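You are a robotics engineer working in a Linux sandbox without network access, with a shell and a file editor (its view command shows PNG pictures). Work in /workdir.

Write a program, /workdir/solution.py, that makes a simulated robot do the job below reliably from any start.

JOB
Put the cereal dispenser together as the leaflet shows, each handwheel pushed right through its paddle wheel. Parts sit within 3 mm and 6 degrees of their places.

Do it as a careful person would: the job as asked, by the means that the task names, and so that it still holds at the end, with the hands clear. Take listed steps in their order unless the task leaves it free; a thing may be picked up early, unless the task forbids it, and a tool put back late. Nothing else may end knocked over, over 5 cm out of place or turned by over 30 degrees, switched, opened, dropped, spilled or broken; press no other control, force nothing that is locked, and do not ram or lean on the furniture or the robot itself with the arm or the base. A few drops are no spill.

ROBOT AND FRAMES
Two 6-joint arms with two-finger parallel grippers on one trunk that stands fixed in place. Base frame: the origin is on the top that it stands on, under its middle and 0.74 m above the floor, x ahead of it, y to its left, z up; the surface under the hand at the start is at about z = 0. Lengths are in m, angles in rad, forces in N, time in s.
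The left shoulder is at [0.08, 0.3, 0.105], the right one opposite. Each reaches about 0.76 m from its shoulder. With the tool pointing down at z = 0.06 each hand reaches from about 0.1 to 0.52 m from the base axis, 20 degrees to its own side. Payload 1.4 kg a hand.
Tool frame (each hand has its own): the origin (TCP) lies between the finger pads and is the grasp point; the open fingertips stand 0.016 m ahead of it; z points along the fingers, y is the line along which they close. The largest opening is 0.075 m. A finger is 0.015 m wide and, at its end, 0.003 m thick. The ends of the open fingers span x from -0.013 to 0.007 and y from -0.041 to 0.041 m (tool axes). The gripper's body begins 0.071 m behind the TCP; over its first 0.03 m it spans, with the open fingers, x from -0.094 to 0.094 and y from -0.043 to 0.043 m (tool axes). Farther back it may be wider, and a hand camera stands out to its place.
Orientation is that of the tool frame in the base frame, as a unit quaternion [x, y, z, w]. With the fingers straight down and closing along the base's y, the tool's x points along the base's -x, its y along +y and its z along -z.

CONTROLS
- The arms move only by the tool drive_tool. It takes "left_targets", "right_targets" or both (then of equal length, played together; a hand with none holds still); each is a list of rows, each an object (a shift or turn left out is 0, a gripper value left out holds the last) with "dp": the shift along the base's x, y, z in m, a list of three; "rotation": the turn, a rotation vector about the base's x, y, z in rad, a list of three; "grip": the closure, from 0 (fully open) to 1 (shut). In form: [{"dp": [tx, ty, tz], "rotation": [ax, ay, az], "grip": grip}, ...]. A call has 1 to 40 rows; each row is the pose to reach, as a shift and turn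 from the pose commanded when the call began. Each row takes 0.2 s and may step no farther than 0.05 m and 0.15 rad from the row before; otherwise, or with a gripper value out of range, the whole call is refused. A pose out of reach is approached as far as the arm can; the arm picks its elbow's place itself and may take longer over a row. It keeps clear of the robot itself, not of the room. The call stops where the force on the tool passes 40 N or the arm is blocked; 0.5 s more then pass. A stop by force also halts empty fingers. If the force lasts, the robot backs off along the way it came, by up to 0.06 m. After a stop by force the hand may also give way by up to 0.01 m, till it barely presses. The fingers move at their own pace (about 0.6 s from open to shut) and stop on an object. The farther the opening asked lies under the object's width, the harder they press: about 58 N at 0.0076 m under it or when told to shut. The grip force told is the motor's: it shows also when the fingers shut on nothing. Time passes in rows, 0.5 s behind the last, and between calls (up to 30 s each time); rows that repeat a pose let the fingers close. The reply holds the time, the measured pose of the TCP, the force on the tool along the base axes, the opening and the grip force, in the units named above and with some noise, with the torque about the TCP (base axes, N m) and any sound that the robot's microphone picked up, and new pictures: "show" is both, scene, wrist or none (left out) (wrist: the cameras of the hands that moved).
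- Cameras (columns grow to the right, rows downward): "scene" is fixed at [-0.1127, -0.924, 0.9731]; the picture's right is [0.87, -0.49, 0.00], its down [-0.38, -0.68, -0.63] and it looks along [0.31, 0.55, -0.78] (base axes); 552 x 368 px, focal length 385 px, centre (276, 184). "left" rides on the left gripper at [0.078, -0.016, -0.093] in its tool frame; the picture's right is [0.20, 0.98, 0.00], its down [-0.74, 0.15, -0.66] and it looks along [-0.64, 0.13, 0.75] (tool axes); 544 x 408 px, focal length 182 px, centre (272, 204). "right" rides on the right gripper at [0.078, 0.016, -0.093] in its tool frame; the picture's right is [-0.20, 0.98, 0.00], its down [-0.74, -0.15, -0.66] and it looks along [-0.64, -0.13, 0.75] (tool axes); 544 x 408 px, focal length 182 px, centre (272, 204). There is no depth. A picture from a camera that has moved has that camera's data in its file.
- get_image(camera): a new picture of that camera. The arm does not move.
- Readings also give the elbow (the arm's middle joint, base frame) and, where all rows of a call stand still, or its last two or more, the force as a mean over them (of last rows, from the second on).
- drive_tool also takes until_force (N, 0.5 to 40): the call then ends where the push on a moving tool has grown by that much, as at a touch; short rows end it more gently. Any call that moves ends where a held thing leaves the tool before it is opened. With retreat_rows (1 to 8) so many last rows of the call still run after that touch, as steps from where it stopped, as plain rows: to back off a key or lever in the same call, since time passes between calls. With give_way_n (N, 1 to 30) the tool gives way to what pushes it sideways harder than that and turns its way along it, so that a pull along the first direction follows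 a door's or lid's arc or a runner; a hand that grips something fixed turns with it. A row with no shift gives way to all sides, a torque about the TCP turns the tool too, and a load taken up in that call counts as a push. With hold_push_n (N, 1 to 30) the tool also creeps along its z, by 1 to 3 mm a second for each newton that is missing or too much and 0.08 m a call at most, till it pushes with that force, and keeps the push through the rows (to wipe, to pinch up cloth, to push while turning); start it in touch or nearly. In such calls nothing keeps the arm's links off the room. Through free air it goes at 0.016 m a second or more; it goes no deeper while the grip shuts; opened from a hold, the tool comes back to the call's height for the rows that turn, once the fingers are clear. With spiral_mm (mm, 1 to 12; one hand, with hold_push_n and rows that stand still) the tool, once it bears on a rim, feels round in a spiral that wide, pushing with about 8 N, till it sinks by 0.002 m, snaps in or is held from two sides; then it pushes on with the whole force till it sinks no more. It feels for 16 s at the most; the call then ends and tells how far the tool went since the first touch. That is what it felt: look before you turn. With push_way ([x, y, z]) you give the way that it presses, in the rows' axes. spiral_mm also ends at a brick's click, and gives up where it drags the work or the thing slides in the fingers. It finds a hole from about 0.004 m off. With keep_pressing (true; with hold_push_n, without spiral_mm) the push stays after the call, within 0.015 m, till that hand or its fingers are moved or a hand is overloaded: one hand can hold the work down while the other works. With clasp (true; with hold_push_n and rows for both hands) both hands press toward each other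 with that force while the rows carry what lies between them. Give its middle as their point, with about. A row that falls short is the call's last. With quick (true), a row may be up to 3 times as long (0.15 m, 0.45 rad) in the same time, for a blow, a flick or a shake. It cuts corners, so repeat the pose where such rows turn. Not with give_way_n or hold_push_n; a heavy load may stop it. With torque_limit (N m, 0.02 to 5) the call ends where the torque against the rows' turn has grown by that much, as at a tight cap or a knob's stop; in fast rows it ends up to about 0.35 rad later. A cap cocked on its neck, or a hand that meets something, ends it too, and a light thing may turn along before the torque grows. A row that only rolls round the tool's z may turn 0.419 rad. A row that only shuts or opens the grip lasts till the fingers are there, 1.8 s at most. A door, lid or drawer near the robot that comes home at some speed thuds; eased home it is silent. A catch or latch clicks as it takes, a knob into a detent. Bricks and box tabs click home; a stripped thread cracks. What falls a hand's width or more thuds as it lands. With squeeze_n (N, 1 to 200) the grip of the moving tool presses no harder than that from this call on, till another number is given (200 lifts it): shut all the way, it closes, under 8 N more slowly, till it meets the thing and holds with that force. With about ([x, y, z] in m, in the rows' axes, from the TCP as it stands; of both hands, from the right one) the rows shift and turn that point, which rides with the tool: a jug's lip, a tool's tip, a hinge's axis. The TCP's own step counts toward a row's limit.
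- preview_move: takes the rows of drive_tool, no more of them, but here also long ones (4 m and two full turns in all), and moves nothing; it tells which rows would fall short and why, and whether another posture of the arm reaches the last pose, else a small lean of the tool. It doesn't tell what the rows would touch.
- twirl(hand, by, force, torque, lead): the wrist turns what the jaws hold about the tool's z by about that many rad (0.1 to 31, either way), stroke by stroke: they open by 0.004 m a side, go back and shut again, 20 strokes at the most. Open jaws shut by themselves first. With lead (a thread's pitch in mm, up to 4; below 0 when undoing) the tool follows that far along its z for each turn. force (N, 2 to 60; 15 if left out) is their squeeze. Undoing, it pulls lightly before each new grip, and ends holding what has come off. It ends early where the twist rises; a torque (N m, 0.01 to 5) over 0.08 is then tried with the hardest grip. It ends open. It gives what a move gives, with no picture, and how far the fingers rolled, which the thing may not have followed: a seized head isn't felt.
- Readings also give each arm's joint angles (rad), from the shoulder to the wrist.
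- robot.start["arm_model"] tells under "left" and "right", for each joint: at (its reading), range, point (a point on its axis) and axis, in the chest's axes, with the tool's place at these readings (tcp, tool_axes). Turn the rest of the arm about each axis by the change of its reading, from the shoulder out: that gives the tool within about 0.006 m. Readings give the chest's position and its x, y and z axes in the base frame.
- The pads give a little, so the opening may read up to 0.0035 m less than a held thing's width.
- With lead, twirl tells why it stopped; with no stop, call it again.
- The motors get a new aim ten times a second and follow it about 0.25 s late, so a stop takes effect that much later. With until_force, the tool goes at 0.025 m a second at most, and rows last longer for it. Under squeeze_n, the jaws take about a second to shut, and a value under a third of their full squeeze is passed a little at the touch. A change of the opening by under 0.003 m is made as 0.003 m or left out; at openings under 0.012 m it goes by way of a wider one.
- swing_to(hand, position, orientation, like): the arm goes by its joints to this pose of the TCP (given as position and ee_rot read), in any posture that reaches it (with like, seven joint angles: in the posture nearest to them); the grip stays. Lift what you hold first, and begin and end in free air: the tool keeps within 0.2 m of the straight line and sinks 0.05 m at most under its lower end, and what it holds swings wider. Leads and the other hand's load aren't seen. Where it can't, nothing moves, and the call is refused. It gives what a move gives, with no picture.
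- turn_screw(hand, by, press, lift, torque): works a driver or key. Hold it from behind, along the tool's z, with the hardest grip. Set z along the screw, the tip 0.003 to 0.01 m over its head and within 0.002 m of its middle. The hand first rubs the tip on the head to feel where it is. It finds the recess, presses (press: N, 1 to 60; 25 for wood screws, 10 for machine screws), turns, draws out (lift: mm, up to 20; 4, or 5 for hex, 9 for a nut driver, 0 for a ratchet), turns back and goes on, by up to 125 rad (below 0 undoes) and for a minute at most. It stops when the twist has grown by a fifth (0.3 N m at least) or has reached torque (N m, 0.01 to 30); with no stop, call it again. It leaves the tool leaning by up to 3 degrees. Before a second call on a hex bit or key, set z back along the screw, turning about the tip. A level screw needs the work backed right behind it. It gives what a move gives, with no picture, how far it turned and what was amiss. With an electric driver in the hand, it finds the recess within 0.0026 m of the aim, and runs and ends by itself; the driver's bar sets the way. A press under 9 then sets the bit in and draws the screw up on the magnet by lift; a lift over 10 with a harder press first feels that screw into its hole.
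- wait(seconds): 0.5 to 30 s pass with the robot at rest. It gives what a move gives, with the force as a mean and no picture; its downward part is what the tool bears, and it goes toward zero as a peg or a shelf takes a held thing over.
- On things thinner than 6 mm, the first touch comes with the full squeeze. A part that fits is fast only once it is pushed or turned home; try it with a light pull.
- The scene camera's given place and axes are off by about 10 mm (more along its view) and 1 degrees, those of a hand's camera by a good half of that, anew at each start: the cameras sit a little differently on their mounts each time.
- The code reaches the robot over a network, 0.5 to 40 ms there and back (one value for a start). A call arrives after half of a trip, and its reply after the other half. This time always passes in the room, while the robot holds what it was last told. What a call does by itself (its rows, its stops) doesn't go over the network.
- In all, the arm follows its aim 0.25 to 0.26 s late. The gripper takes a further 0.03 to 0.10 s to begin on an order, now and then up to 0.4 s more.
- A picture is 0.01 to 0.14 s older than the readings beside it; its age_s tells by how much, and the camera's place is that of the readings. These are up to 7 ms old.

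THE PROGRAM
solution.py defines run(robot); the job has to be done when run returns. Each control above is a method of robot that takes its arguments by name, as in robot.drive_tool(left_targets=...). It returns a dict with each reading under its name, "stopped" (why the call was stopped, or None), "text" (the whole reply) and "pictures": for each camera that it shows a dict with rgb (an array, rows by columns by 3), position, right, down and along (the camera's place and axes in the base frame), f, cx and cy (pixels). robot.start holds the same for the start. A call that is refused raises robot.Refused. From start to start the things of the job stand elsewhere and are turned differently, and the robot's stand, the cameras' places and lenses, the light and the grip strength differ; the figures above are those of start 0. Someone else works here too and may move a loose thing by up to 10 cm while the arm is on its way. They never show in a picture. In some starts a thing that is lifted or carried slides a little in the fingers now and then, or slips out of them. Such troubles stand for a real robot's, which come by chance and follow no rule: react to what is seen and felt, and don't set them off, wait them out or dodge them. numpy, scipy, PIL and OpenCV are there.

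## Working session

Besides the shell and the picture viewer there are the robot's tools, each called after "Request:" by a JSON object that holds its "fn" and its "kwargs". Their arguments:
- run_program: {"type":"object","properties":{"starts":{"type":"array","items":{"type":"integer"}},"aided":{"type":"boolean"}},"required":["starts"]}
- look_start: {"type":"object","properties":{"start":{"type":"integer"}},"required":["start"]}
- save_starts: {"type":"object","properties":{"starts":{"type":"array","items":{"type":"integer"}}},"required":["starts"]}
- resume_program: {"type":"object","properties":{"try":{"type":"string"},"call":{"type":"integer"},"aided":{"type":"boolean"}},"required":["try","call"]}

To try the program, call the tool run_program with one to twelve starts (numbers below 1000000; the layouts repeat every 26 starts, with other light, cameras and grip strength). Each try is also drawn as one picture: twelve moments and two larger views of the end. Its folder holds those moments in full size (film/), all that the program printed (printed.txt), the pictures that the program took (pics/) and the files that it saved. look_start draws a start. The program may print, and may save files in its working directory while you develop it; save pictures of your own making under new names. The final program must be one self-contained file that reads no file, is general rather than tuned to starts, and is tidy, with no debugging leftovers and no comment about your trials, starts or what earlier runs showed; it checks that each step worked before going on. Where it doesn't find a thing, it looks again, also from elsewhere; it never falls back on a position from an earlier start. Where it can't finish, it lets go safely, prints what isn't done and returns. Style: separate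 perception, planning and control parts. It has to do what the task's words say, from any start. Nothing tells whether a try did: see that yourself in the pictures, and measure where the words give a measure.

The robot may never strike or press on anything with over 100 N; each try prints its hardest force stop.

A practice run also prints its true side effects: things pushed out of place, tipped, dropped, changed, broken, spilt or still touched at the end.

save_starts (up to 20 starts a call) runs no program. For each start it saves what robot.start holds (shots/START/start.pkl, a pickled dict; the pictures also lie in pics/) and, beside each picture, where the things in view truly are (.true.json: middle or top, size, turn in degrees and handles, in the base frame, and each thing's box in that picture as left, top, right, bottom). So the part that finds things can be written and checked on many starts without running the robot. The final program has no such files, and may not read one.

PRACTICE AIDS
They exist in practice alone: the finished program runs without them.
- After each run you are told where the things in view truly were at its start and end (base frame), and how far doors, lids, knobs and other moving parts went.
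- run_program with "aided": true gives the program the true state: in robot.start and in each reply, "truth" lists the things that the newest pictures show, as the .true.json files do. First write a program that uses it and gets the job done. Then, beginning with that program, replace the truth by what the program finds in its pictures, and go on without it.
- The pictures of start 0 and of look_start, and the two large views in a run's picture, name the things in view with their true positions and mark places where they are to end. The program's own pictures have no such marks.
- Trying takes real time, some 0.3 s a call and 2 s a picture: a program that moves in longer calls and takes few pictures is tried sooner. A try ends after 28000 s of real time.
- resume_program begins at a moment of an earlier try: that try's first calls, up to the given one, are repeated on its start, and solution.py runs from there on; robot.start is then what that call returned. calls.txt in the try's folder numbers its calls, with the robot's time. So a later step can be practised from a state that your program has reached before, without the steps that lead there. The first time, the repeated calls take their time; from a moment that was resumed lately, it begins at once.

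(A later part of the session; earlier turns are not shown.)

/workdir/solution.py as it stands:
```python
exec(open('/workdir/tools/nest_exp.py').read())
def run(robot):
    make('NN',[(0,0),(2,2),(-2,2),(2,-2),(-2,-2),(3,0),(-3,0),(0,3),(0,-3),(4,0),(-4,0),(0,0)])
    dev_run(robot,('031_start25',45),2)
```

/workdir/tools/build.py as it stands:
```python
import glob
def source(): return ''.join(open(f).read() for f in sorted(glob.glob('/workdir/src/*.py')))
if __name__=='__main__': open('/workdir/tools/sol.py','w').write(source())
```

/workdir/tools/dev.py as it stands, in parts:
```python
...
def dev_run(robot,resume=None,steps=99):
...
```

```bash
cd /workdir; cat src/k_plan.py
```

```text
# ======================================================================================
# Planning: how to hold a part
# ======================================================================================

LEAST_GAP, LEAST_ROOM, LIFT = 5 * MM, 0.06, 0.025 * UP


class Place:
    """A pose for a part, with the way along which it comes out and the parts that it sits on or in."""

    def __init__(self, pose, way=LIFT, supports=()):
        self.pose, self.way, self.supports = pose, way, tuple(supports)


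class Hold:
    """A way for a hand to hold a part at a place. The empty hand comes and goes by the shift back."""

    def __init__(self, hand, grasp, place, tool, back, cost):
        self.hand, self.grasp, self.place, self.tool, self.back, self.cost = hand, grasp, place, tool, back, cost


def reaches(world, hand, kind, place, grasps, taking):
    """The tool poses of each grasp's variants at a place (or a stack of them), and how awkward each is."""
    slants = kind.slants if taking and not place.supports else np.zeros(1)
    tips = at(z=14) @ turned(rot_x(slants)) @ at(z=-14)
    variants = kind.symmetries[:, None] @ np.array([g.pose for g in grasps])[:, None, None] @ tips
    tools = place.pose[..., None, None, None, :, :] @ variants
    q, lifted = (joints_for(hand, pose) for pose in (tools, shifted(tools, place.way)))
    spare = np.minimum(world.tools[hand].spare(q), world.tools[hand].spare(lifted))
    costs = (np.array([g.cost for g in grasps])[:, None, None] + np.abs(slants) / (8 * DEG)
             + 2 * ramp(spare, 0.25, LEAST_ROOM) ** 2 + 0.6 * (q[..., 4] - np.pi / 2) ** 2 + 0.05 * q[..., 5] ** 2)
    for failed in world.setbacks:
        unlike = (apart(tools, failed.tool) / 0.03) ** 2 + (angle_between(tools, failed.tool) / (20 * DEG)) ** 2
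        costs += (failed.hand == hand) * 1.8 * np.exp(-unlike)
    costs[(spare < LEAST_ROOM * min(grasps[0].margins, world.caution)) | (tools[..., 2, 2] > -0.2)] = np.inf
    return tools.reshape(tools.shape[:-4] + (-1, 4, 4)), costs.reshape(costs.shape[:-2] + (-1,))


def holds(world, hand, part, place, room, grasps, taking):
    """The best hold for each of the grasps that the hand can use at a place. The room has the part there."""
    found = {}
    if not grasps:
        return found
    tools, costs = reaches(world, hand, part.kind, place, grasps, taking)
    openings = np.array([g.opening if taking else g.release() for g in grasps])
    top = carry(place.pose, part.kind.skin)[:, 2].max()
    for opening in set(openings):
        which, variant = np.nonzero(np.isfinite(costs) & (openings == opening)[:, None])
        if not len(which):
            continue
        tool, body = tools[which, variant], Body(world.tools[hand], room, opening)
        rise = np.maximum(top - carry(tool, [[0, 0, 0.016]])[:, :, 2], 0) + 0.012
        for back in (rise * UP, rise * tool[:, :3, 2] / np.minimum(tool[:, 2:3, 2], -0.5)):
            q = joints_for(hand, np.stack([shifted(tool, shift) for shift in (0, back / 2, back, place.way / 2, place.way)]))
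            gap = body.clearance(q.reshape(-1, 6), (part,) + place.supports).reshape(5, -1).min(0)
            spare = body.spare(q[2])
            total = costs[which, variant] + 3 * ramp(gap, 0.012, LEAST_GAP) ** 2 + ramp(spare, 0.15, 0.03)
            for k in np.flatnonzero((gap > LEAST_GAP * min(grasps[0].margins, world.caution)) & (spare > 0.03)):
                grasp = grasps[which[k]]
                if grasp not in found or total[k] < found[grasp].cost:
                    found[grasp] = Hold(hand, grasp, place, tool[k], back[k], total[k])
    return found


# ======================================================================================
# Planning: the leaflet's steps, and what to move next
# ======================================================================================

GENTLY, FIRMLY = ((2.2, 2.5), (3.2, 2.5), (4.2, 2.5)), ((2, 5), (3.5, 8), (5, 11))


class Seat:
    """Where a part belongs on its support. It comes in against the way, engaging over the last depth of it.

    Till it is snug, the hand feels round in spirals, each with a radius and an aim beyond the seat; a part that has
    none is set between rails. The hand lets go if no more than the slack is left. All is in millimetres.
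    """

    def __init__(self, part, support, local, way, depth, feels=GENTLY, snug=3.0, slack=4.0):
        self.part, self.support, self.local = part, support, local
        self.way, self.depth, self.feels, self.snug, self.slack = (np.array(size) * MM for size in (way, depth, feels, snug, slack))
        self.shallow, self.attempts, self.suspect, self.sound = depth < 10, 0, False, False
        self.play = spread((1, 1, 0.4), (0.4, 15 if "wheel" in part.name else 0.4, 0.07 / part.kind.radius))

    def taken(self):
        return self.support is None or self.part.parent is self.support.part

    def pose(self, site=None):
        """The pose as the parts under it stand now, or with the stand at another site."""
        if self.support is None:
            return self.part.pose() if site is None else site
        real = site is None and self.support.taken()
        return (self.support.part.pose() if real else self.support.pose(site)) @ self.local

    def direction(self):
        return self.pose()[:3, :3] @ unit(self.way)

    def pose_at(self, gap):
        return shifted(self.pose(), gap * self.direction())

    def stages(self):
        """Gaps to reach in turn, past the rim and home, each with the shortfalls that count as snug and as enough."""
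        past_rim = (self.depth - 4 * MM, 1.2 * MM, 3 * MM) if self.shallow else (self.depth - 7 * MM, 2.8 * MM, 3.5 * MM)
        return past_rim, (0.0, self.snug, self.slack)

    def next_aim(self):
        """Where to try next, across the way: in the middle at first and now and then, else to one side after another."""
        self.attempts += 1
        across = np.linalg.svd(self.direction()[None])[2][1:]
        return (self.attempts % 4 > 1) * 2.2 * MM * rot_z(2.4 * self.attempts)[:2, 0] @ across

    def off_centre(self):
        """How far the play of the parts under it has shifted the seat sideways."""
        return (self.pose() - self.pose(self.place().supports[-1].pose()))[:3, 3] * [1, 1, 0]

    def misfit(self, gap):
        """How far the part's leading end is off its pose at that gap: across the way at most, and along it."""
        skin, along = self.part.kind.skin, self.direction()
        heights = skin @ unit(self.way)
        leading = skin[heights < heights.min() + 8 * MM]
        errors = carry(self.part.pose(), leading) - carry(self.pose_at(gap), leading)
        return norm(errors - np.outer(errors @ along, along)).max(), (np.mean(errors @ along) + np.max(errors @ along)) / 2

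    def fault(self):
        """How far the part sits off its seat, as a share of what can be told from a fit; a wheel may have any spin."""
        error = offset(self.local, self.part.local)
        error[4] *= "wheel" not in self.part.name
        error[:2] *= 0.6 if self.part.kind.shape.clear or self.support.part.kind.shape.clear else 1
        perched = self.misfit(0.0)[1] / (0.5 * self.depth) if self.shallow else 0.0
        return max(norm(error[:3]) / (3 * MM), norm(error[3:]) / (6 * DEG), perched)

    def place(self, site=None):
        pose, supports, seat = self.pose(site), [], self.support
        while seat:
            supports, seat = supports + [seat.part], seat.support
        return Place(pose, pose[:3, :3] @ self.way, supports)


def leaflet_seats(world):
    """The seats in the leaflet's order; the stand's x runs from its orange label to its green one."""
    def twins(name):
        return sorted(world.named(name), key=lambda part: carry(inverse(stand.part.pose()), part.middle())[0])

    def coloured(name):
        return world.named("orange " + name) + world.named("green " + name)

    stand = Seat(world.named("stand")[0], None, at(), (0, 0, 0), 0)
    tray = Seat(world.named("tray")[0], stand, at(z=16), (0, 0, 20), 5, (), slack=3)
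    bridge = Seat(world.named("bridge")[0], stand, at(z=116), (0, 0, 29), 20)
    chutes = [Seat(part, bridge, at(x, 0, -10), (0, 0, 25), 16) for part, x in zip(twins("chute"), (-WINDOW_X, WINDOW_X))]
    paddles = [Seat(part, chute, at(z=51), (0, 0, 42), 22) for part, chute in zip(twins("paddle wheel"), chutes)]
    wheels = [Seat(part, chute, at(0, -10.3, HOLE_Z), (0, -70, 0), 61, FIRMLY, 0.5)
              for part, chute in zip(coloured("handwheel"), chutes)]
    hoppers = [Seat(part, chute, at(z=60), (0, 0, 17), 6, GENTLY, 2.5, 3) for part, chute in zip(twins("hopper"), chutes)]
    lids = [Seat(part, hopper, at(z=123), (0, 0, 16), 7, GENTLY, 2.5, 3) for part, hopper in zip(coloured("lid"), hoppers)]
    return [tray, bridge] + chutes + paddles + wheels + hoppers + lids


class Move:
    """Taking a part and putting it on its seat or, with none, on the table, where the onward hold takes it again."""

    def __init__(self, part, take, put, seat=None, onward=None):
        self.part, self.take, self.put, self.seat, self.onward = part, take, put, seat, onward
        self.cost = take.cost + put.cost


PARKED = {"left": posture("left", 65 * DEG, np.array(0.25), np.array(0.23), 25 * DEG),
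          "right": posture("right", -95 * DEG, np.array(0.3), np.array(0.23), 25 * DEG)}
SITES = frame(np.mgrid[0.28:0.345:0.015, -0.34:-0.11:0.02, 0:1].reshape(3, -1, 1).transpose(1, 2, 0),
              rot_z(np.array([-98, -90, -82]) * DEG)).reshape(-1, 4, 4)
LOOKOUTS = np.array([  # distance from the shoulder's axis, height, pitch
    (140, 180, 15), (200, 200, 20), (280, 190, 10), (360, 190, 10), (250, 300, 40), (350, 300, 35), (280, 380, 60)]) * [MM, MM, DEG]
TABLE_SPOTS = np.mgrid[0.1:0.45:0.02, -0.8:0.38:0.02, 0:1].reshape(3, -1, 1).transpose(1, 2, 0)
UNREACHABLE, MOST_MOVES, SPACING = 12.0, 4, 0.016


def other(hand):
    return "left" if hand == "right" else "right"


class Planner:
    def __init__(self, world):
        self.world, self.seats = world, leaflet_seats(world)
        self.stand = self.seats[0].support.part
        self.site = self.reviewed = None

    def open_seats(self):
        return [seat for seat in self.seats if not seat.taken()]

    def room(self, layout, hand, idle=None):
        idle = PARKED[other(hand)] if idle is None else idle
        return Room(layout, self.world.rests + arm_boxes(other(hand), idle))

    def holds(self, part, place, layout, taking, grasps=None):
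        """For each hand, the best hold for each grasp."""
        return {hand: holds(self.world, hand, part, place, self.room({**layout, part: place.pose}, hand),
                            list(part.kind.grasps if grasps is None else grasps[hand]), taking) for hand in SIDES}

    def source(self, part, layout):
        """Where a part is. One that hangs in its seat has to come out by the seat's way, and the stand is not lifted."""
        if part is self.stand:
            return Place(layout[part], 0 * UP)
        for seat in self.seats:
            place = seat.place()
            if seat.part.kind is part.kind and seat.support.taken() and apart(place.pose, layout[part]) < seat.depth + 0.02:
                return Place(layout[part], place.way, place.supports)
        return Place(layout[part])

    def present_hold(self, part):
        """How a part is held now, in the form in which holds are planned."""
        grasp = Grasp(inverse(part.local), part.grasp.width, part.grasp.opening, margins=0.4)
        hold = Hold(part.parent.hand, grasp, Place(part.pose()), part.parent.pose(), 0 * UP, 0.0)
        return {hold.hand: {grasp: hold}, other(hold.hand): {}}

    def as_held(self, move):
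        """The hold at the end of a move, now that the part is in the fingers, or None if it is not possible."""
        place = move.seat.place() if move.seat else move.put.place
        puts = self.holds(move.part, place, self.world.layout(), False, self.present_hold(move.part))
        return next(iter(puts[move.put.hand].values()), None)

    def direct(self, part, goal, layout, seat=None):
        if part.held():
            takes = self.present_hold(part)
            puts = self.holds(part, goal, layout, False, takes)
            return [Move(part, takes[hand][grasp], put, seat) for hand in SIDES for grasp, put in puts[hand].items()]
        puts = self.holds(part, goal, layout, False)
        takes = self.holds(part, self.source(part, layout), layout, True, puts)
        moves = [Move(part, take, puts[hand][grasp], seat) for hand in SIDES for grasp, take in takes[hand].items()]
        return sorted(moves, key=lambda move: move.cost)

    def layout_before(self, seat, layout, site=None):
        """How things will stand when it is this seat's turn."""
        earlier = self.seats[:self.seats.index(seat)]
        moved = {} if site is None else {self.stand: site}
        return {**layout, **moved, **{s.part: s.pose(site) for s in earlier if site is not None or not s.taken()}}

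    def spots(self, part, layout, keep_free):
        """Poses in which the part can lie on the table, and a cost for how near they are to other things.

        Parts that are left out of the layout could be cleared away, at a cost.
        """
        kind = part.kind
        spun = kind.lies[0] @ kind.symmetries @ inverse(kind.lies[0])
        yaws = np.arange(0, 2 * np.pi / np.sum(spun[:, 2, 2] > 0.999) - 1e-6, (10 if kind.radius > 0.1 else 22.5) * DEG)
        poses = frame(TABLE_SPOTS, rot_z(yaws)).reshape(-1, 4, 4) @ kind.lies[0]
        fixed = [box for hand in SIDES for box in arm_boxes(hand, PARKED[hand])]
        room = Room({p: pose for p, pose in layout.items() if p is not part}, self.world.rests + fixed + keep_free)
        gaps = room.floor_gaps(carry(poses, kind.skin)).min(1)
        poses, costs = poses[gaps > SPACING], 2.5 * ramp(gaps[gaps > SPACING], 0.06, SPACING) ** 2
        for p, pose in self.world.layout().items():
            if p not in layout and p is not part:
                costs += 2 * (Room({p: pose}, []).floor_gaps(carry(poses, kind.skin)).min(1) < SPACING + 0.01)
        return poses, costs

    def keep_free(self, part):
        """The table around the stand, where no part is to be set down; tall ones keep farther off."""
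        margin = 45 if part.kind.middle[2] > 0.05 else 5
        here, site = self.stand.pose(), self.seats[0].support.pose(self.site)
        return [(here @ at(z=10), (145, 67, 10)), (site @ at(0, -margin, 10), (140 + margin, 62 + 2 * margin, 10))]

    def rough_costs(self, part, poses, partners, taking):
        """The least cost at each pose, by reach alone, of a hold together with its partner at the other end."""
        best = np.full(len(poses), np.inf)
        for hand, paired in partners.items():
            grasps = sorted(paired, key=lambda grasp: paired[grasp].cost)[:10]
            near = np.flatnonzero(norm((poses[:, :3, 3] - arm_root(hand))[:, :2]) < 0.62)
            for rows in np.array_split(near, len(near) // 200 + 1) if grasps and len(near) else []:
                costs = reaches(self.world, hand, part.kind, Place(poses[rows]), grasps, taking)[1].min(-1)
                best[rows] = np.minimum(best[rows], (costs + [paired[g].cost for g in grasps]).min(-1))
        return best

    def set_aside(self, seat, layout, keep_free=()):
        """Moves that lay a part on the table where it can be taken to its seat from, the best first."""
        part = seat.part
        if part.times_moved >= MOST_MOVES and not part.held():
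            return []
        source = Place(part.pose()) if part.held() else self.source(part, layout)
        takes = self.present_hold(part) if part.held() else self.holds(part, source, layout, True)
        later = self.layout_before(seat, layout, self.site)
        finals = self.holds(part, seat.place(self.site), later, False)
        poses, costs = self.spots(part, layout, self.keep_free(part) + list(keep_free))
        costs += 2 * apart(poses, source.pose) + 2 * apart(poses, seat.pose(self.site))
        costs[(apart(poses, source.pose) < 0.03) & (angle_between(poses, source.pose) < 15 * DEG) & (not part.held())] = np.inf
        totals = costs + self.rough_costs(part, poses, takes, False)
        totals[np.isfinite(totals)] += self.rough_costs(part, poses[np.isfinite(totals)], finals, True)
        moves = []
        for _ in range(120):
            k = np.argmin(totals) if len(totals) else None
            if k is None or totals[k] > min([move.cost + 0.3 for move in moves], default=1e9):
                break
            totals[(apart(poses, poses[k]) < 0.03) & (angle_between(poses, poses[k]) < 12 * DEG)] += 0.5
            totals[k], spot = np.inf, Place(poses[k])
            again = self.holds(part, spot, later, True, finals)
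            onward = min((Move(part, hold, finals[hand][grasp]) for hand in SIDES for grasp, hold in again[hand].items()),
                         key=lambda move: move.cost, default=None)
            for hand, puts in self.holds(part, spot, layout, False, takes).items() if onward else []:
                for grasp, put in puts.items():
                    moves.append(Move(part, takes[hand][grasp], put, onward=onward.take))
                    moves[-1].cost += onward.cost + costs[k]
        return sorted(moves, key=lambda move: move.cost)

    def lay_down(self, part):
        """Moves that only get a held part safely onto the table."""
        layout, takes = self.world.layout(), self.present_hold(part)
        poses, costs = self.spots(part, layout, [])
        costs += 3 * apart(poses, part.pose()) + self.rough_costs(part, poses, takes, False)
        for pose in poses[np.argsort(costs)[:40]]:
            for hand, puts in self.holds(part, Place(pose), layout, False, takes).items():
                yield from (Move(part, takes[hand][grasp], put) for grasp, put in puts.items())

    def site_cost(self, site, takers, bound=np.inf):
        """How awkward the rest of the job is with the stand at this site; a part may have to change hands first."""
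        total = 0.0
        for seat in self.open_seats()[::-1]:
            if total < bound:
                found = self.holds(seat.part, seat.place(site), self.layout_before(seat, {}, site), False)
                total += min([hold.cost + 6 * max(hold.cost - 1.2, 0) + 2.5 * (hand not in takers[seat])
                              for hand in SIDES for hold in found[hand].values()] + [UNREACHABLE])
        return total

    def in_the_way(self, site, layout):
        """The seats whose parts lie where the stand would pass on its way to the site."""
        sweep = Room({}, [(blend(self.stand.pose(), site, share) @ at(z=10), (140, 62, 10)) for share in (0.3, 0.65, 1.0)])
        return [seat for seat in self.open_seats() if seat.part in layout
                and sweep.gaps(carry(layout[seat.part], seat.part.kind.skin) * [1, 1, 0]).min() < 0.012]

    def choose_site(self, layout):
        """Where the stand should be for the hands to work on it with ease, or None if it may as well stay."""
        here = self.stand.pose()
        takers = {seat: [hand for hand, found in self.holds(seat.part, Place(seat.part.pose()), {}, True).items() if found]
                  for seat in self.open_seats()}
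        least, best = self.site_cost(here, takers) - 2.5, None
        sites = SITES[Room({}, self.world.rests).floor_gaps(carry(SITES, self.stand.kind.skin)).min(1) > 0.012]
        efforts = [20 * apart(site, here) + 6 * angle_between(site, here) + 2 * len(self.in_the_way(site, layout)) for site in sites]
        for k in np.argsort(efforts)[:60]:
            cost = efforts[k] + self.site_cost(sites[k], takers, least - efforts[k] - 1)
            if cost < least - 1:
                least, best = cost + 0.7, sites[k]
        return best

    def shift_stand(self, layout):
        """Moves that bring the stand to a handy site, or clear its way there."""
        here = self.stand.pose()
        if self.reviewed is None or apart(here, self.reviewed) > 0.015 or angle_between(here, self.reviewed) > 5 * DEG:
            self.reviewed, self.site = here, self.choose_site(layout) if self.stand.times_moved < MOST_MOVES else None
        if self.site is not None:
            blockers, slide = self.in_the_way(self.site, layout), Place(self.site, 0 * UP)
            for seat in blockers:
                yield from self.set_aside(seat, layout)[:3]
            if blockers:
                yield from self.make_way(self.set_aside(blockers[0], self.bare(blockers[0].part)))
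            else:
                yield from self.direct(self.stand, slide, layout)[:4]
                yield from self.make_way(self.direct(self.stand, slide, self.bare(self.stand)))
        self.site = None

    def bare(self, part):
        """The layout without the loose parts but this one."""
        loose = [seat.part for seat in self.open_seats() if seat.part is not part]
        return {p: pose for p, pose in self.world.layout().items() if p not in loose}

    def hinders(self, other, move):
        """Whether a loose part keeps a move from being made."""
        layout = {**self.bare(move.part), other: other.pose()}
        gap = Room({other: other.pose()}, []).floor_gaps(carry(move.put.place.pose, move.part.kind.skin)).min()
        return (move.onward and gap < SPACING + 0.002) or not all(
            holds(self.world, hold.hand, move.part, hold.place, self.room({**layout, move.part: hold.place.pose}, hold.hand),
                  [hold.grasp], hold is not move.put) for hold in (move.take, move.put, move.onward) if hold)

    def make_way(self, wanted):
        """Moves that clear away what hinders one of the wanted moves, the one that is least hindered first."""
        layout = self.world.layout()
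        hindered = [([seat for seat in self.open_seats() if seat.part in layout and seat.part is not move.part
                      and self.hinders(seat.part, move)], move) for move in wanted[:10]]
        for seats, move in sorted(hindered, key=lambda entry: len(entry[0]) + 9 * (not entry[0]))[:3]:
            half = np.abs(move.part.kind.skin).max(0) / MM + 60
            for seat in seats:
                yield from self.set_aside(seat, layout, [(hold.place.pose, half) for hold in (move.take, move.put)])[:2]

    def will_be_blocked(self, seat, layout):
        """Whether the growing dispenser would keep the hands from a part that is needed later."""
        later = self.layout_before(seat, layout)
        if self.direct(seat.part, seat.place(), later):
            return False
        takes = self.holds(seat.part, self.source(seat.part, layout), later, True)
        return min([hold.cost for hand in SIDES for hold in takes[hand].values()], default=UNREACHABLE) > 3.5

    def moves(self):
        """What could be moved next, the best first."""
        layout, seats = self.world.layout(), self.open_seats()
        first = seats[0]
        for seat in seats:
            if seat.part.held():
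                if seat is first and self.stand.known:
                    yield from (move for move in self.direct(seat.part, seat.place(), layout, seat) if move.put.cost < 5)
                yield from self.set_aside(seat, layout)[:8]
                yield from self.lay_down(seat.part)
                return
        if not (first.part.known and self.stand.known):
            return
        yield from self.shift_stand(layout)
        for seat in seats[1:]:
            if seat.part.known and self.will_be_blocked(seat, layout):
                yield from self.set_aside(seat, layout)[:3]
        direct = self.direct(first.part, first.place(), layout, first)
        yield from (move for move in direct if move.cost < 6)
        yield from sorted(self.set_aside(first, layout) + direct, key=lambda move: move.cost + 2 * (move.seat is None))[:8]
        bare = self.bare(first.part)
        yield from self.make_way(self.direct(first.part, first.place(), bare, first))
        yield from self.make_way(self.set_aside(first, bare))

    def has_routes(self, move):
        part, tool, layout = move.part, self.world.tools[move.put.hand], self.world.layout()
        joints = lambda hold, shift: joints_for(tool.hand, shifted(hold.tool, shift))
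        empty = Body(tool, self.room(layout, tool.hand), move.take.grasp.opening)
        laden = Body(tool, self.room({p: pose for p, pose in layout.items() if p is not part}, tool.hand), move.take.grasp.width,
                     carry(inverse(move.take.tool) @ move.take.place.pose, part.kind.skin))
        lifted = tool.joints() if part.held() else joints(move.take, move.take.place.way)
        return ((part is self.stand or Route(laden, lifted, joints(move.put, move.put.place.way)).find() is not None)
                and (part.held() or Route(empty, PARKED[tool.hand], joints(move.take, move.take.back)).find() is not None))

    def next_move(self):
        """The best move that the arms find their way for; with none at the usual margins, narrower ones are tried."""
        for self.world.caution in (1.0, 0.45):
            for move in filter(self.has_routes, islice(self.moves(), 40)):
                return move
        return None


def showing(world, hand, poses, points):
    """How well, from 0 to 1, each of some points shows to a hand's camera past the open fingers, from each tool pose."""
    mount, balls = world.cameras[hand].local, gripper_balls(hand, WIDEST)[:FINGER_COUNT + 11]
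    seen, centres = carry(inverse(poses @ mount), points), carry(inverse(mount), balls[:, :3])
    hidden = np.any(unit(seen) @ unit(centres).T > np.cos((balls[:, 3] + 6 * MM) / norm(centres)), -1)
    return ramp(unit(seen)[..., 2], 0.6, 0.85) * np.minimum(0.25 / norm(seen), 1) * ~hidden


def lookouts(world, points, weights, visited):
    """Hands and tool poses from which to look at weighted points, the best first; what has been looked at counts less."""
    ranked = []
    for hand, pose in visited:
        weights = weights * (1 - 0.8 * showing(world, hand, pose, points))
    for hand, tool in world.tools.items():
        body = Body(tool, Room(world.layout(), arm_boxes(other(hand), PARKED[other(hand)])), WIDEST)
        q = np.concatenate([posture(hand, azimuth * DEG, *LOOKOUTS.T) for azimuth in range(-110, 111, 15)])
        q = np.concatenate([q + [0, 0, 0, 0, lean, roll] for lean, roll in ((0, 0), (0, -1.2), (0, 1.2), (-0.5, 0), (0.5, 0))])
        poses = tool_pose(hand, q[(tool.spare(q) > 0.1) & (body.clearance(q) > 0.03)])
        merits = showing(world, hand, poses, points) ** 2 @ weights
        for earlier_hand, earlier in visited:
            merits *= ramp(apart(poses @ world.cameras[hand].local, earlier @ world.cameras[earlier_hand].local), -0.02, 0.2)
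        ranked += [(merit, hand, pose) for merit, pose in zip(merits, poses)]
    return sorted(ranked, key=lambda entry: -entry[0])
```

```bash
cd /workdir; cat src/d_parts.py tools/dev.py tools/sm tools/lg
```

```text
# ======================================================================================
# The parts: how they look, lie and may be held
# ======================================================================================

def turns(rotate, count):
    return turned(rotate(np.arange(count) * 2 * np.pi / count))


class Grasp:
    """The tool's pose in a part's axes, with the width gripped and the opening to come in with.

    A grasp that is only planned keeps the full margins; one that has been made needs just a share of them.
    """

    def __init__(self, pose, width, opening, cost=0.0, margins=1.0):
        self.pose, self.width, self.opening, self.cost, self.margins = pose, width, opening, cost, margins

    def release(self):
        return min(self.opening, self.width + 13 * MM)


def pinches(spot, depth, width, opening, leans, best_lean=0, cost=0.0):
    """Grasps that close along the spot's y, with the fingertips that far below it, at each lean."""
    tip = np.array([(6, 0, 16), (-3, 0, 16), (-11, 0, 11), (-29, 0, -11), (-65, 0, -51)])
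    found = []
    for lean in leans:
        rotation = rot_y(-lean * DEG) @ FINGERS_DOWN
        height = -depth - (tip @ rotation.T)[:, 2].min()
        back = -(rotation @ [-1, 0, 16 - min(depth / 2, 8)])[0]
        found.append(Grasp(spot @ at(back, 0, height, rotation), width * MM, opening * MM, cost + ((lean - best_lean) / 40) ** 2))
    return found


class Kind:
    """What alike parts share.

    Lies are the poses in which such a part rests on the table, and marks are spots of a known colour.
    The fingers may come at it slanted sideways by one of the slants; it then tips up as they close.
    """

    def __init__(self, shape, symmetries, lies, grasps, marks=None, slants=(0,)):
        self.shape, self.symmetries, self.lies, self.grasps = shape, symmetries, lies, grasps
        self.slants, self.skin = np.array(slants) * DEG, shape.skin()
        corners = shape.triangles.reshape(-1, 3)
        self.middle = (corners.min(0) + corners.max(0)) / 2
        self.radius = norm(corners - self.middle).max()
        self.marks = marks or [(shape.colour, self.middle)]


ACROSS = turned(rot_z(np.pi / 2))
WINDOW_X, PIN_X, HOLE_Z = 60, 128, 51


def stand_kind():
    s = Shape("steel")
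    s.block(139.7, 62.1, 3.7, 16, bevel=2.8)
    s.keep_clear(140, 62, 0, 20)
    for side in (-1, 1):
        s.block(8.6, 29, 16, 109.4, at(side * PIN_X), caps=(0, 1), unseen=(0,), bevel=0.8)
        s.loft([(circle(4.9, 12), 109.4), (circle(4.9, 12), 130)], at(side * PIN_X), caps=(0, 1), round_sides=True,
               unseen=(0,), bevel=2)
        s.block(89.4, 1.35, 16, 19.8, at(0, side * 43), caps=(0, 1))
        s.block(1.35, 29.4, 16, 19.8, at(side * 103), caps=(0, 1))
        s.block(27.9, 6.3, 5.1, 16.15, at(side * WINDOW_X, -56), colour="green" if side > 0 else "orange")
        s.keep_clear(8.5, 28.5, 18, 110, side * PIN_X)
        s.keep_clear(5, 5, 110, 130, side * PIN_X)
    grasps = [g for side in (-1, 1) for turn in turns(rot_z, 2)
              for g in pinches(at(side * PIN_X, 0, 109.5) @ ACROSS @ turn, 35, 17.2, 45, range(-30, 51, 10))]
    marks = [("orange", np.array([-WINDOW_X, -56, 16]) * MM), ("green", np.array([WINDOW_X, -56, 16]) * MM)]
    return Kind(s, turns(rot_z, 1), [at()], grasps, marks)


def tray_kind():
    s = Shape("black")
    outer, inner = square(100, 39.9, 7.1), square(97.6, 37.5, 4.7)
    s.loft([(outer, 0), (outer, 20), (inner, 20), (inner, 2.5)], round_sides=True, soft=(0, 1, 2), unseen=(3,), bevel=(7.5, 1.1, 1.1, 0))
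    s.keep_clear(100, 40, 0, 2.5)
    s.keep_walls_clear(100, 40, 2.5, 20)
    grasps = [g for turn in turns(rot_z, 2) for x in (0, -15, 15, -45, 45)
              for g in pinches(at(x, 38.8, 20) @ turn, 12.5, 2.5, 30, range(-40, 41, 10), 0, (x / 30) ** 2)]
    grasps += [g for turn in turns(rot_z, 2)
               for g in pinches(at(98.5, 0, 20) @ ACROSS @ turn, 12.5, 2.5, 30, range(-30, 41, 10), 0, 1.5)]
    return Kind(s, turns(rot_z, 2), [at()], grasps, slants=(0, -8, 8, -16, 16))


def bridge_kind():
    s = Shape("black")
    edge = [(-140, -22), (-96, -22), (-96, -36), (-24, -36), (-24, -18), (24, -18), (24, -36), (96, -36), (96, -22), (140, -22)]
    outline = np.array(edge + [(-x, -y) for x, y in edge])
    s.loft([(outline, -5.8), (outline, 5.8)], solid=False)
    for facing in (-1, 1):
        s.plate(24, 18, 6 * facing, facing=facing)
        for side in (-1, 1):
            s.plate(22, 22, 6 * facing, at(side * 118), facing)
            s.mark(circle(5.5, 12), at(side * PIN_X, 0, 6 * facing, rot_x((1 - facing) * np.pi / 2)))
            for bar in (-1, 1):
                s.plate(36, 6.9, 6 * facing, at(side * WINDOW_X, bar * 29.1), facing)
                s.plate(6.9, 22.2, 6 * facing, at(side * WINDOW_X + bar * 29.1), facing)
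    for side in (-1, 1):
        s.loft([(square(22.2, 22.2), 5.8), (square(22.2, 22.2), -5.8)], at(side * WINDOW_X), caps=(1, -1), solid=False)
        s.keep_clear(36, 36, -6, 6, side * WINDOW_X)
        s.keep_clear(22, 22, -6, 6, side * 118)
    s.keep_clear(24, 18, -6, 6)
    symmetries = np.concatenate([turns(rot_z, 2), turns(rot_z, 2) @ turned(rot_x(np.pi))])
    return Kind(s, symmetries, [at(z=6)], pinches(at(z=6), 10.5, 36, 58, range(-30, 31, 10), -10),
                slants=(0, -6, 6, -12, 12))


def chute_kind():
    s = Shape("white")
    outer, inner, spout, bore = square(29, 29, 3.7), square(25.9, 25.9, 0.5), square(20.4, 20.4, 1), square(17.5, 17.5, 0.5)
    s.loft([(spout, 0), (spout, 16), (outer, 16), (outer, 66), (inner, 66), (inner, 26), (bore, 16), (bore, 0)],
           caps=(0, 0), round_sides=True, unseen=(1, 5, 6))
    for side in (-1, 1):
        s.mark(circle(4.5, 12), at(0, side * 29, HOLE_Z, rot_x(-side * np.pi / 2)))
    s.keep_walls_clear(29, 29, 16, 66)
    s.keep_clear(21, 21, 0, 16)
    grasps = [g for turn in turns(rot_z, 4)[:2] for g in pinches(at(z=66) @ turn, 22, 58, 75, range(-30, 41, 10), 5)]
    grasps += [g for turn in turns(rot_z, 4)[:2] for flip in turns(rot_z, 2)
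               for g in pinches(turn @ at(0, 27.5, 66) @ flip, 14, 3.1, 28, range(-20, 21, 10), 0, 2.0)]
    return Kind(s, turns(rot_z, 2), [at()], grasps)


def paddle_kind():
    s = Shape("red")
    s.loft([(circle(7.3, 12), -25.3), (circle(7.3, 12), 25.3)], ALONG_Y, round_sides=True)
    for turn in turns(rot_z, 6):
        s.block(6.75, 1.1, -19.25, 19.25, ALONG_Y @ turn @ at(14.05))
    for side in (-1, 1):
        s.mark(circle(4.4, 12), at(0, side * 25.3, 0, rot_x(-side * np.pi / 2)))
    s.keep_clear(12, 25, -19, 19)
    s.keep_clear(21, 19, -3, 3)
    symmetries = np.concatenate([turns(rot_y, 6), turns(rot_y, 6) @ turned(rot_z(np.pi))])
    return Kind(s, symmetries, [at(z=18.7)], pinches(at(z=18.5) @ ACROSS, 11, 22.7, 40, range(-20, 31, 10), 0))


def handwheel_kind(colour):
    s = Shape(colour)
    s.loft([(circle(17), -42.3), (circle(17), -21.4)], ALONG_Y, round_sides=True, bevel=2.6)
    s.loft([(circle(7, 12), -21.4), (circle(7, 12), -18.7)], ALONG_Y, caps=(0, 1), round_sides=True, unseen=(0,))
    s.loft([(circle(4.07, 12), -18.7), (circle(4.07, 12), 39), (circle(2.7, 12), 42.5)], ALONG_Y, caps=(0, 1),
           round_sides=True, soft=(1, 2), colour="steel")
    s.keep_clear(15, 11, -15, 15, 0, -32)
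    s.keep_clear(4, 32, -4, 4, 0, 10.5)
    grasps = [g for turn in turns(rot_z, 2)
              for g in pinches(at(0, -34, 5) @ ACROSS @ turn, 11, 34.4, 56, range(-30, 51, 10), 0)]
    return Kind(s, turns(rot_y, 24), [at(z=17)], grasps, [(colour, np.array([0, -32, 0]) * MM)])


def hopper_kind():
    s = Shape("haze", clear=True)
    s.loft([(square(half, half), z) for half, z in ((25.5, 0), (25.5, 11.8), (47.5, 39.5), (47.5, 130), (44.6, 130))], caps=(0, 0))
    s.keep_walls_clear(47.5, 47.5, 30, 130)
    s.keep_clear(28, 28, 0, 30)
    grasps = [g for turn in turns(rot_z, 2) for g in pinches(at(0, 46, 130) @ turn, 24, 2, 30, range(-50, 51, 10), 20)]
    return Kind(s, turns(rot_z, 4), [at()], grasps)


def lid_kind(colour):
    s = Shape(colour)
    plug = square(43.7, 43.7, 3.4)
    s.loft([(plug, 0), (plug, 8.4)], round_sides=True, unseen=(1,), bevel=(1.8, 0))
    s.block(48.3, 48.3, 8.4, 11.1, bevel=0.3)
    s.loft([(circle(9.2), 11.1), (circle(9.5), 23.5), (circle(11.8), 28.2), (circle(11.8), 32)], caps=(0, 1), round_sides=True,
           soft=(1, 2), bevel=(0, 0, 0, 0.8))
    s.keep_clear(48.5, 48.5, 0, 10)
    s.keep_clear(9, 9, 10, 32)
    grasps = [g for turn in turns(rot_z, 24)[:6] for g in pinches(at(z=32) @ turn, 17, 22, 48, range(-50, 51, 10), 20)]
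    return Kind(s, turns(rot_z, 4), [at()], grasps, [(colour, np.array([0, 0, 11]) * MM)])


def finger_shape(hand, opening):
    """The fingers as their camera sees them; the carriage and the body only hide."""
    s, half = Shape("finger"), opening / MM / 2
    for side in (-1, 1):
        root = -67 if side == -SIDES[hand] else -61.5
        rings = [(np.array([(6, 0.3), (6, thick), (6 - wide, thick), (6 - wide, hollow)]) + [0, half], z)
                 for z, wide, thick, hollow in ((root, 85, 23.3, 3.2), (-50.5, 71, 23.8, 3.2), (-10.6, 35.4, 7.3, 0.8),
                                                (11, 16.7, 3.3, 0), (16, 8.9, 2.4, -0.2))]
        s.loft([((ring * [1, side])[::side], z) for ring, z in rings], round_sides=True, soft=(4,), unseen=(0, 1, 2, 3))
    count = len(s.edges)
    s.block(8, 20, -80, -60.5, at(-2, -SIDES[hand] * (half - 17)))
    s.block(20, 14, -80, -60, at(-70, SIDES[hand] * (half + 10)))
    s.block(47, 49, -100, -70, at(-44))
    s.edges, s.outline_only = s.edges[:count], s.outline_only[:count]
    return s
"""Dev harness: exec'd by solution.py. Logs calls, pictures and checkpoints."""
import os
os.environ['OMP_NUM_THREADS']='1'; os.environ['OPENBLAS_NUM_THREADS']='1'
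import sys,pickle,time,json,io,types,copy
sys.path.insert(0,'/workdir/tools')
exec(open('/workdir/tools/dbg.py').read())
import sol
class Rec:
    def __init__(s,robot,n=0): s.r=robot; s.n=n; s.start=robot.start; s.Refused=robot.Refused; s.truth={}; s.T=None; s.t=0; s.last=None
    def __getattr__(s,k):
        if k.startswith('__'): raise AttributeError(k)
        f=getattr(s.r,k)
        def g(**kw):
            r=f(**kw); s.n+=1; s.t=r.get('t',s.t); s.last=r
            if r.get('truth') and r.get('pictures'): s.T=r['truth']
            if k=='drive_tool':
                with open('moves.pkl','ab') as o: pickle.dump((s.n,kw,{a:b for a,b in r.items() if a not in('pictures','truth')}),o)
                if r['stopped'] or 'short' in r['text'] or 'sound' in r['text'].lower(): log('  TEXT',r['stopped'],' | '.join([l for l in r['text'].split('\n') if not l.startswith(('left_','right_','chest','t:','truth','left joints','right joints'))][:3]))
            return r
        return g
REC=None
World.caution=1.0; Part.sightings=Part.credit=Part.holes_seen=Part.times_moved=0; Part.fallen=False; Part.grasp=None; Grasp.margins=1.0
def log(*a):
    with open('log.txt','a') as o: print('%3d %5.0f'%(REC.n,REC.t),*a,file=o)
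class P(pickle.Pickler):
    def persistent_id(s,o):
        if isinstance(o,Rec): return 'robot'
        if isinstance(o,Kind): return 'kind:'+KN[id(o)]
KN={}
KINDS={}
def kinds():
    if not KINDS:
        KINDS.update({'stand':stand_kind(),'tray':tray_kind(),'bridge':bridge_kind(),'chute':chute_kind(),'paddle wheel':paddle_kind(),'hopper':hopper_kind()})
        for c in('orange','green'): KINDS[c+' handwheel']=handwheel_kind(c); KINDS[c+' lid']=lid_kind(c)
    return KINDS
class U(pickle.Unpickler):
    def persistent_load(s,p): return REC if p=='robot' else kinds()[p[5:]]
def dumps(o,world):
    KN.update({id(p.kind):p.name for p in world.parts}); b=io.BytesIO(); P(b).dump(o); return b.getvalue()
def loads(b):
    o=U(io.BytesIO(b)).load()
    if isinstance(o,tuple): o[0].__dict__.setdefault('bare_spots',[])
    if isinstance(o,Job):
        o.world.__dict__.setdefault('setbacks',[])
        if hasattr(o,'arms'):
            o.hands={}
            for n,a in o.__dict__.pop('arms').items():
                h=o.hands[n]=Hand.__new__(Hand); h.__dict__.update(world=o.world,eyes=o.eyes,name=n,arm=a,tool=a.tool,gripped=None); a.__dict__.setdefault('vigour',np.ones(6))
        if o.planner:
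            o.world.__dict__.setdefault('bare_spots',[])
            for a,b in zip(o.planner.seats,leaflet_seats(o.world)): a.__dict__.update({k:v for k,v in b.__dict__.items() if k not in("part","support") and not(k=='sound' and hasattr(a,k))})
    return o
def checkpoint(job,tag=''):
    for h in job.hands.values(): h.arm.reply={k:v for k,v in h.arm.reply.items() if k!='pictures'}
    v=job.eyes.views; job.eyes.views={}
    open('cp_%d.pkl'%REC.n,'wb').write(dumps(job,job.world)); log('CHECKPOINT',tag); job.eyes.views=v
def short(p): return ''.join(w[:2] for w in p.name.split())
def true_of(p,W):
    T=getattr(REC,'T',None)
    if not T: return None
    REC.truth.update({t['name']:t for t in T if 'stand' in t['name']}); st=REC.truth.get('dispenser stand'); c=[t for t in T if TN.get(t['name'])==p.name]
    if not c or not st: return None
    S=frame((*st['centre'][:2],0),rot_z(st['yaw']*DEG)); m=carry(inverse(W.named('stand')[0].pose()),p.middle())
    t=min(c,key=lambda t:norm(carry(inverse(S),np.array(t['centre']))-m))
    return carry(inverse(S),np.array(t['centre'])),t,st,m
def truth(p,W):
    r=true_of(p,W)
    if r is None: return ''
    x,t,st,m=r
    return 'T %s yaw %d tilt %d z %s bel %s st %s'%((x/MM).round(1),t['yaw']-st['yaw'],t['tilt'],t['foot_top_z'],((m-x)/MM).round(0),st['centre'][:2])
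def wrap(cls,name,after=None,before=None):
    f=getattr(cls,name)
    def g(self,*a,**k):
        if before: before(self,*a,**k)
        r=f(self,*a,**k)
        if after: after(self,r,*a,**k)
        return r
    setattr(cls,name,g)
class Enough(Exception): pass
sol.print=lambda *a,**k: None if str(a[0]).startswith('Trying') else print(*a,**k)
def hook(steps):
    study=Eyes.study
    def study2(self,camera,picture,watched=()):
        T=getattr(REC,'T',None) if REC.n else REC.start.get('truth')
        with open('look_%d_%s.pkl'%(REC.n,camera),'wb') as o: o.write(dumps((self.world,camera,{**picture,'rgb':cv2.imencode('.png',picture['rgb'])[1]},list(watched),T),self.world))
        t=time.time(); tried={}; fol=Sight.follow; known=set(self.world.known())
        def fol2(s,part,w):
            f=fol(s,part,w); tried[part]=f; return f
        Sight.follow=fol2
        try: s=study(self,camera,picture,watched)
        finally: Sight.follow=fol
        out=''
        for p in self.world.parts:
            f=s.fits.get(p) or tried.get(p)
            if f is not None and (p in watched or f is not tried.get(p) or (p not in s.fits and p.misses)):
                out+=' %s%s %.2f/%d'%('!' if p not in s.fits else '+' if f is not tried.get(p) else '',short(p),f.support,f.size)
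            if self.robot is not None and self.world.rests and (p in known)!=p.known: log('FOUND' if p.known else 'LOST',p.name,camera,(p.middle()/MM).round(),truth(p,self.world))
        log(' look',camera,out)
        return s
    Eyes.study=study2
    def gl(self,r,targets,*a,**k):
        e=offset(targets[-1],self.tool.pose()); R=targets[-1][:3,:3]
        log('  glide err',(R@e[:3]/MM).round(1),(R@e[3:]/DEG).round(1),'F',self.reply[self.hand+'_contact_force'])
    wrap(Arm,'glide',gl); wrap(Arm,'haul',gl)
    wrap(Arm,'grip',lambda self,r,o:log('  grip %.0f -> %.1f'%(o/MM,self.tool.opening/MM)))
    wrap(Seat,'misfit',lambda self,r,gap:log('   misfit@%.0f %.1f %.1f'%(gap/MM,r[0]/MM,r[1]/MM),(offset(self.pose_at(gap),self.part.pose())/spread(1,1)).round(1)))
    wrap(Arm,'spiral',lambda self,r,t,a,i,rad:log('  circle',rad,'F',self.reply[self.hand+'_contact_force']))
    wrap(Job,'verify',None,lambda self,seat,shown:log('  verify',short(seat.part),shown,'%.2f'%seat.fault()))
    def done(self,r,m):
        p=m.part; log('  DONE',p.name,(offset(m.seat.local,p.local)/spread(1,1)).round(1) if m.seat and p.parent else '',truth(p,self.world))
    def mv(self,m):
        REC.move=m; log('MOVE',m.part.name,m.take.hand,'%.1f'%m.cost,'seat' if m.seat else m.put.place.pose[:2,3],joints_for(m.take.hand,m.take.tool)/DEG//1,joints_for(m.put.hand,m.put.tool)/DEG//1,'plan %.0fs'%(time.process_time()-REC.t0))
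    wrap(Job,'carry_out',done,mv)
    def st(self):
        checkpoint(self); REC.t0=time.process_time(); REC.steps=getattr(REC,'steps',0)+1 if 'steps' in REC.__dict__ else 1
        if REC.steps>steps: raise Enough()
    wrap(Job,'step',None,st)
    def rec(self):
        m=REC.__dict__.get('move'); log('TROUBLE',sys.exc_info()[1],truth(m.part,self.world) if m else '')
    wrap(Job,'recover',None,rec)
def dev_run(robot,resume=None,steps=99):
    global REC
    hook(steps); REC=Rec(robot,resume[1] if resume else 0)
    if resume:
        job=loads(open(min(glob.glob('/workdir/runs/%s*/cp_%d.pkl'%resume),key=len),'rb').read()); Job.survey=lambda s:None
        job.eyes.views={h:View(pickle.load(open('/workdir/shots/0/start.pkl','rb'))['pictures'][h]) for h in SIDES}
    else: job=Job(REC)
    try:
        try: job.assemble(); log('FINISHED')
        except (DeadEnd,Trouble,robot.Refused) as r: log('STOPPING',r)
        job.finish(); job.eyes.look('scene')
        for s in job.planner.seats if job.planner else ():
            r=true_of(s.part,job.world)
            if r is not None:
                want=carry(s.pose(at()),s.part.kind.middle); log('END',short(s.part),((r[0]-want)/MM).round(1),'yaw',(r[1]['yaw']-r[2]['yaw']+45)%90-45,'tilt',r[1]['tilt'],'bel %.2f'%(s.fault() if s.taken() else 9))
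    except Enough: pass
#!/bin/bash
# sm run : one summary per start
for d in /workdir/runs/$1*; do echo "== $(basename $d) $(tail -1 $d/log.txt | cut -c1-10)"; python3 - $d <<'P'
import sys,re
out=[];end=[]
for l in open(sys.argv[1]+'/log.txt'):
    w=l.split()
    if len(w)<3: continue
    if w[2]=='MOVE':
        m=re.match(r'.*MOVE (.*) (left|right) \S+ (seat)?',l); out.append(''.join(x[0] for x in m[1].split()) if ' ' in m[1] else m[1][:2]); out[-1]+=('' if m[3] else '>')+m[2][0].upper()
    elif w[2] in('TROUBLE','STOPPING'): out.append('\n  !%s %s\n '%(w[0],l.split(w[2])[1].split(' T [')[0].strip()[:100]))
    elif w[2]=='FINISHED': out.append('FIN')
    elif w[2]=='END':
        v=[float(x) for x in l.split('[')[1].split(']')[0].split()]; e=sum(x*x for x in v)**.5; end.append('%s%.1f'%(w[3],e)+('/'+w[-1] if float(w[-1])>.7 else ''))
txt=' '.join(out).split('\n'); res=[]; last=None; n=0
for t in txt:
    key=re.sub(r'!\d+ ','',t).strip()
    if t.strip().startswith('!'):
        if key==last: n+=1; res[-1]=first+' x%d'%(n+1); continue
        last=key; n=0; first=t; res.append(t)
    elif len(t.split())>1 or not res: res.append(t); last=None
print(' '+'\n'.join(res)); print('  END',' '.join(end))
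P
grep -v "^Trying" $d/printed.txt | tail -3 | cut -c1-200; done
#!/bin/bash
# lg [run] [from] : compact log
d=$(ls -d /workdir/runs/${1:-}* | head -1); [ -z "$1" ] && d=$(ls -d /workdir/runs/* | tail -1)
echo $d; awk -v a=${2:-0} -v b=${3:-99999} '$1>=a && $1<=b' $d/log.txt | grep -v -E "${X:-glide err|CHECKPOINT|plan 0}" | sed 's/np.float64//g;s/  */ /g' | cut -c1-${W:-150} | head -${N:-70}
```

```bash
cd /workdir; export OMP_NUM_THREADS=1 OPENBLAS_NUM_THREADS=1
sed -i 's/(0, 0, 20), 5, (), slack=3)/(0, 0, 20), 5, (), slack=2.7)/' src/k_plan.py; python3 tools/build.py
cat > solution.py <<'E'
exec(open('/workdir/tools/dev.py').read())
def run(robot): dev_run(robot)
E
X="glide err|CHECKPOINT|look|misfit|grip" N=40 W=200 tools/lg 031_start13 0 160
```

```text
/workdir/runs/031_start13
 17 32 MOVE bridge left 8.8 [0.14 0.1 ] [ 3. 22. 105. 62. 89. 2.] [ 54. 6. 125. 54. 83. 44.] plan 8s
 35 74 DONE bridge T [-327.9 -69. 6. ] yaw 68 tilt 0 z [0.0, 0.012] bel [-1. 2. 1.] st [0.272, -0.201]
 35 74 MOVE stand right 0.1 [ 0.31 -0.2 ] [ -6. -6. 116. 59. 87. -18.] [ -6. -1. 111. 58. 87. -13.] plan 0s
 62 119 LOST green lid right [ 407. -561. 16.] T [377.8 49.3 16. ] yaw -33 tilt 0 z [0.0, 0.032] bel [ 1. -0. 1.] st [0.273, -0.2]
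 62 119 DONE stand T [ 0. -0. 65.] yaw 0 tilt 0 z [0.0, 0.13] bel [ 0. -0. 2.] st [0.273, -0.2]
 64 123 FOUND green lid right [ 406. -562. 16.] T [377.8 49.3 16. ] yaw -33 tilt 0 z [0.0, 0.032] bel [ 1. -1. 1.] st [0.273, -0.2]
 64 123 MOVE stand right 0.1 [ 0.31 -0.2 ] [ -6. -5. 116. 59. 86. -18.] [ -6. -1. 111. 58. 87. -13.] plan 0s
 90 161 LOST green lid right [ 406. -562. 16.] T [376.6 56.2 16. ] yaw -31 tilt 0 z [0.0, 0.032] bel [ 2. -4. 0.] st [0.279, -0.198]
 90 161 DONE stand T [ 0. -0. 65.] yaw 0 tilt 0 z [0.0, 0.13] bel [ 0. -0. 2.] st [0.279, -0.198]
 92 164 FOUND green lid right [ 406. -562. 16.] T [376.6 56.2 16. ] yaw -31 tilt 0 z [0.0, 0.032] bel [ 2. -3. 1.] st [0.279, -0.198]
 92 164 MOVE stand right 0.1 [ 0.31 -0.2 ] [ -6. -5. 115. 59. 87. -16.] [ -6. -1. 111. 58. 87. -13.] plan 0s
117 201 LOST green lid right [ 407. -562. 16.] T [377.4 55. 16. ] yaw -31 tilt 0 z [0.0, 0.032] bel [1. 0. 1.] st [0.28, -0.197]
117 201 DONE stand T [ 0. 0. 65.] yaw 0 tilt 0 z [0.0, 0.13] bel [ 0. -0. 2.] st [0.28, -0.197]
119 204 FOUND green lid right [ 406. -562. 16.] T [377.4 55. 16. ] yaw -31 tilt 0 z [0.0, 0.032] bel [1. 0. 1.] st [0.28, -0.197]
119 204 MOVE stand right 0.1 [ 0.31 -0.2 ] [ -6. -5. 115. 59. 87. -16.] [ -6. -1. 111. 58. 87. -13.] plan 0s
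144 241 LOST green lid right [ 407. -562. 16.] T [377.4 55. 16. ] yaw -31 tilt 0 z [0.0, 0.032] bel [ 1. -0. 1.] st [0.28, -0.197]
144 241 DONE stand T [ 0. 0. 65.] yaw 0 tilt 0 z [0.0, 0.13] bel [ 0. -0. 2.] st [0.28, -0.197]
146 244 FOUND green lid right [ 407. -563. 16.] T [377.4 55. 16. ] yaw -31 tilt 0 z [0.0, 0.032] bel [1. 0. 1.] st [0.28, -0.197]
146 244 MOVE stand right 0.1 [ 0.31 -0.2 ] [ -6. -5. 115. 59. 87. -16.] [ -6. -1. 111. 58. 87. -13.] plan 0s
150 250 TROUBLE the stand has moved T [ 0. 0. 65.] yaw 0 tilt 0 z [0.0, 0.13] bel [ 0. -0. 2.] st [0.343, -0.234]
153 254 MOVE tray right 0.6 seat [-65. 27. 93. 58. 90. -79.] [ 21. 1. 123. 55. 89. -80.] plan 1s
```

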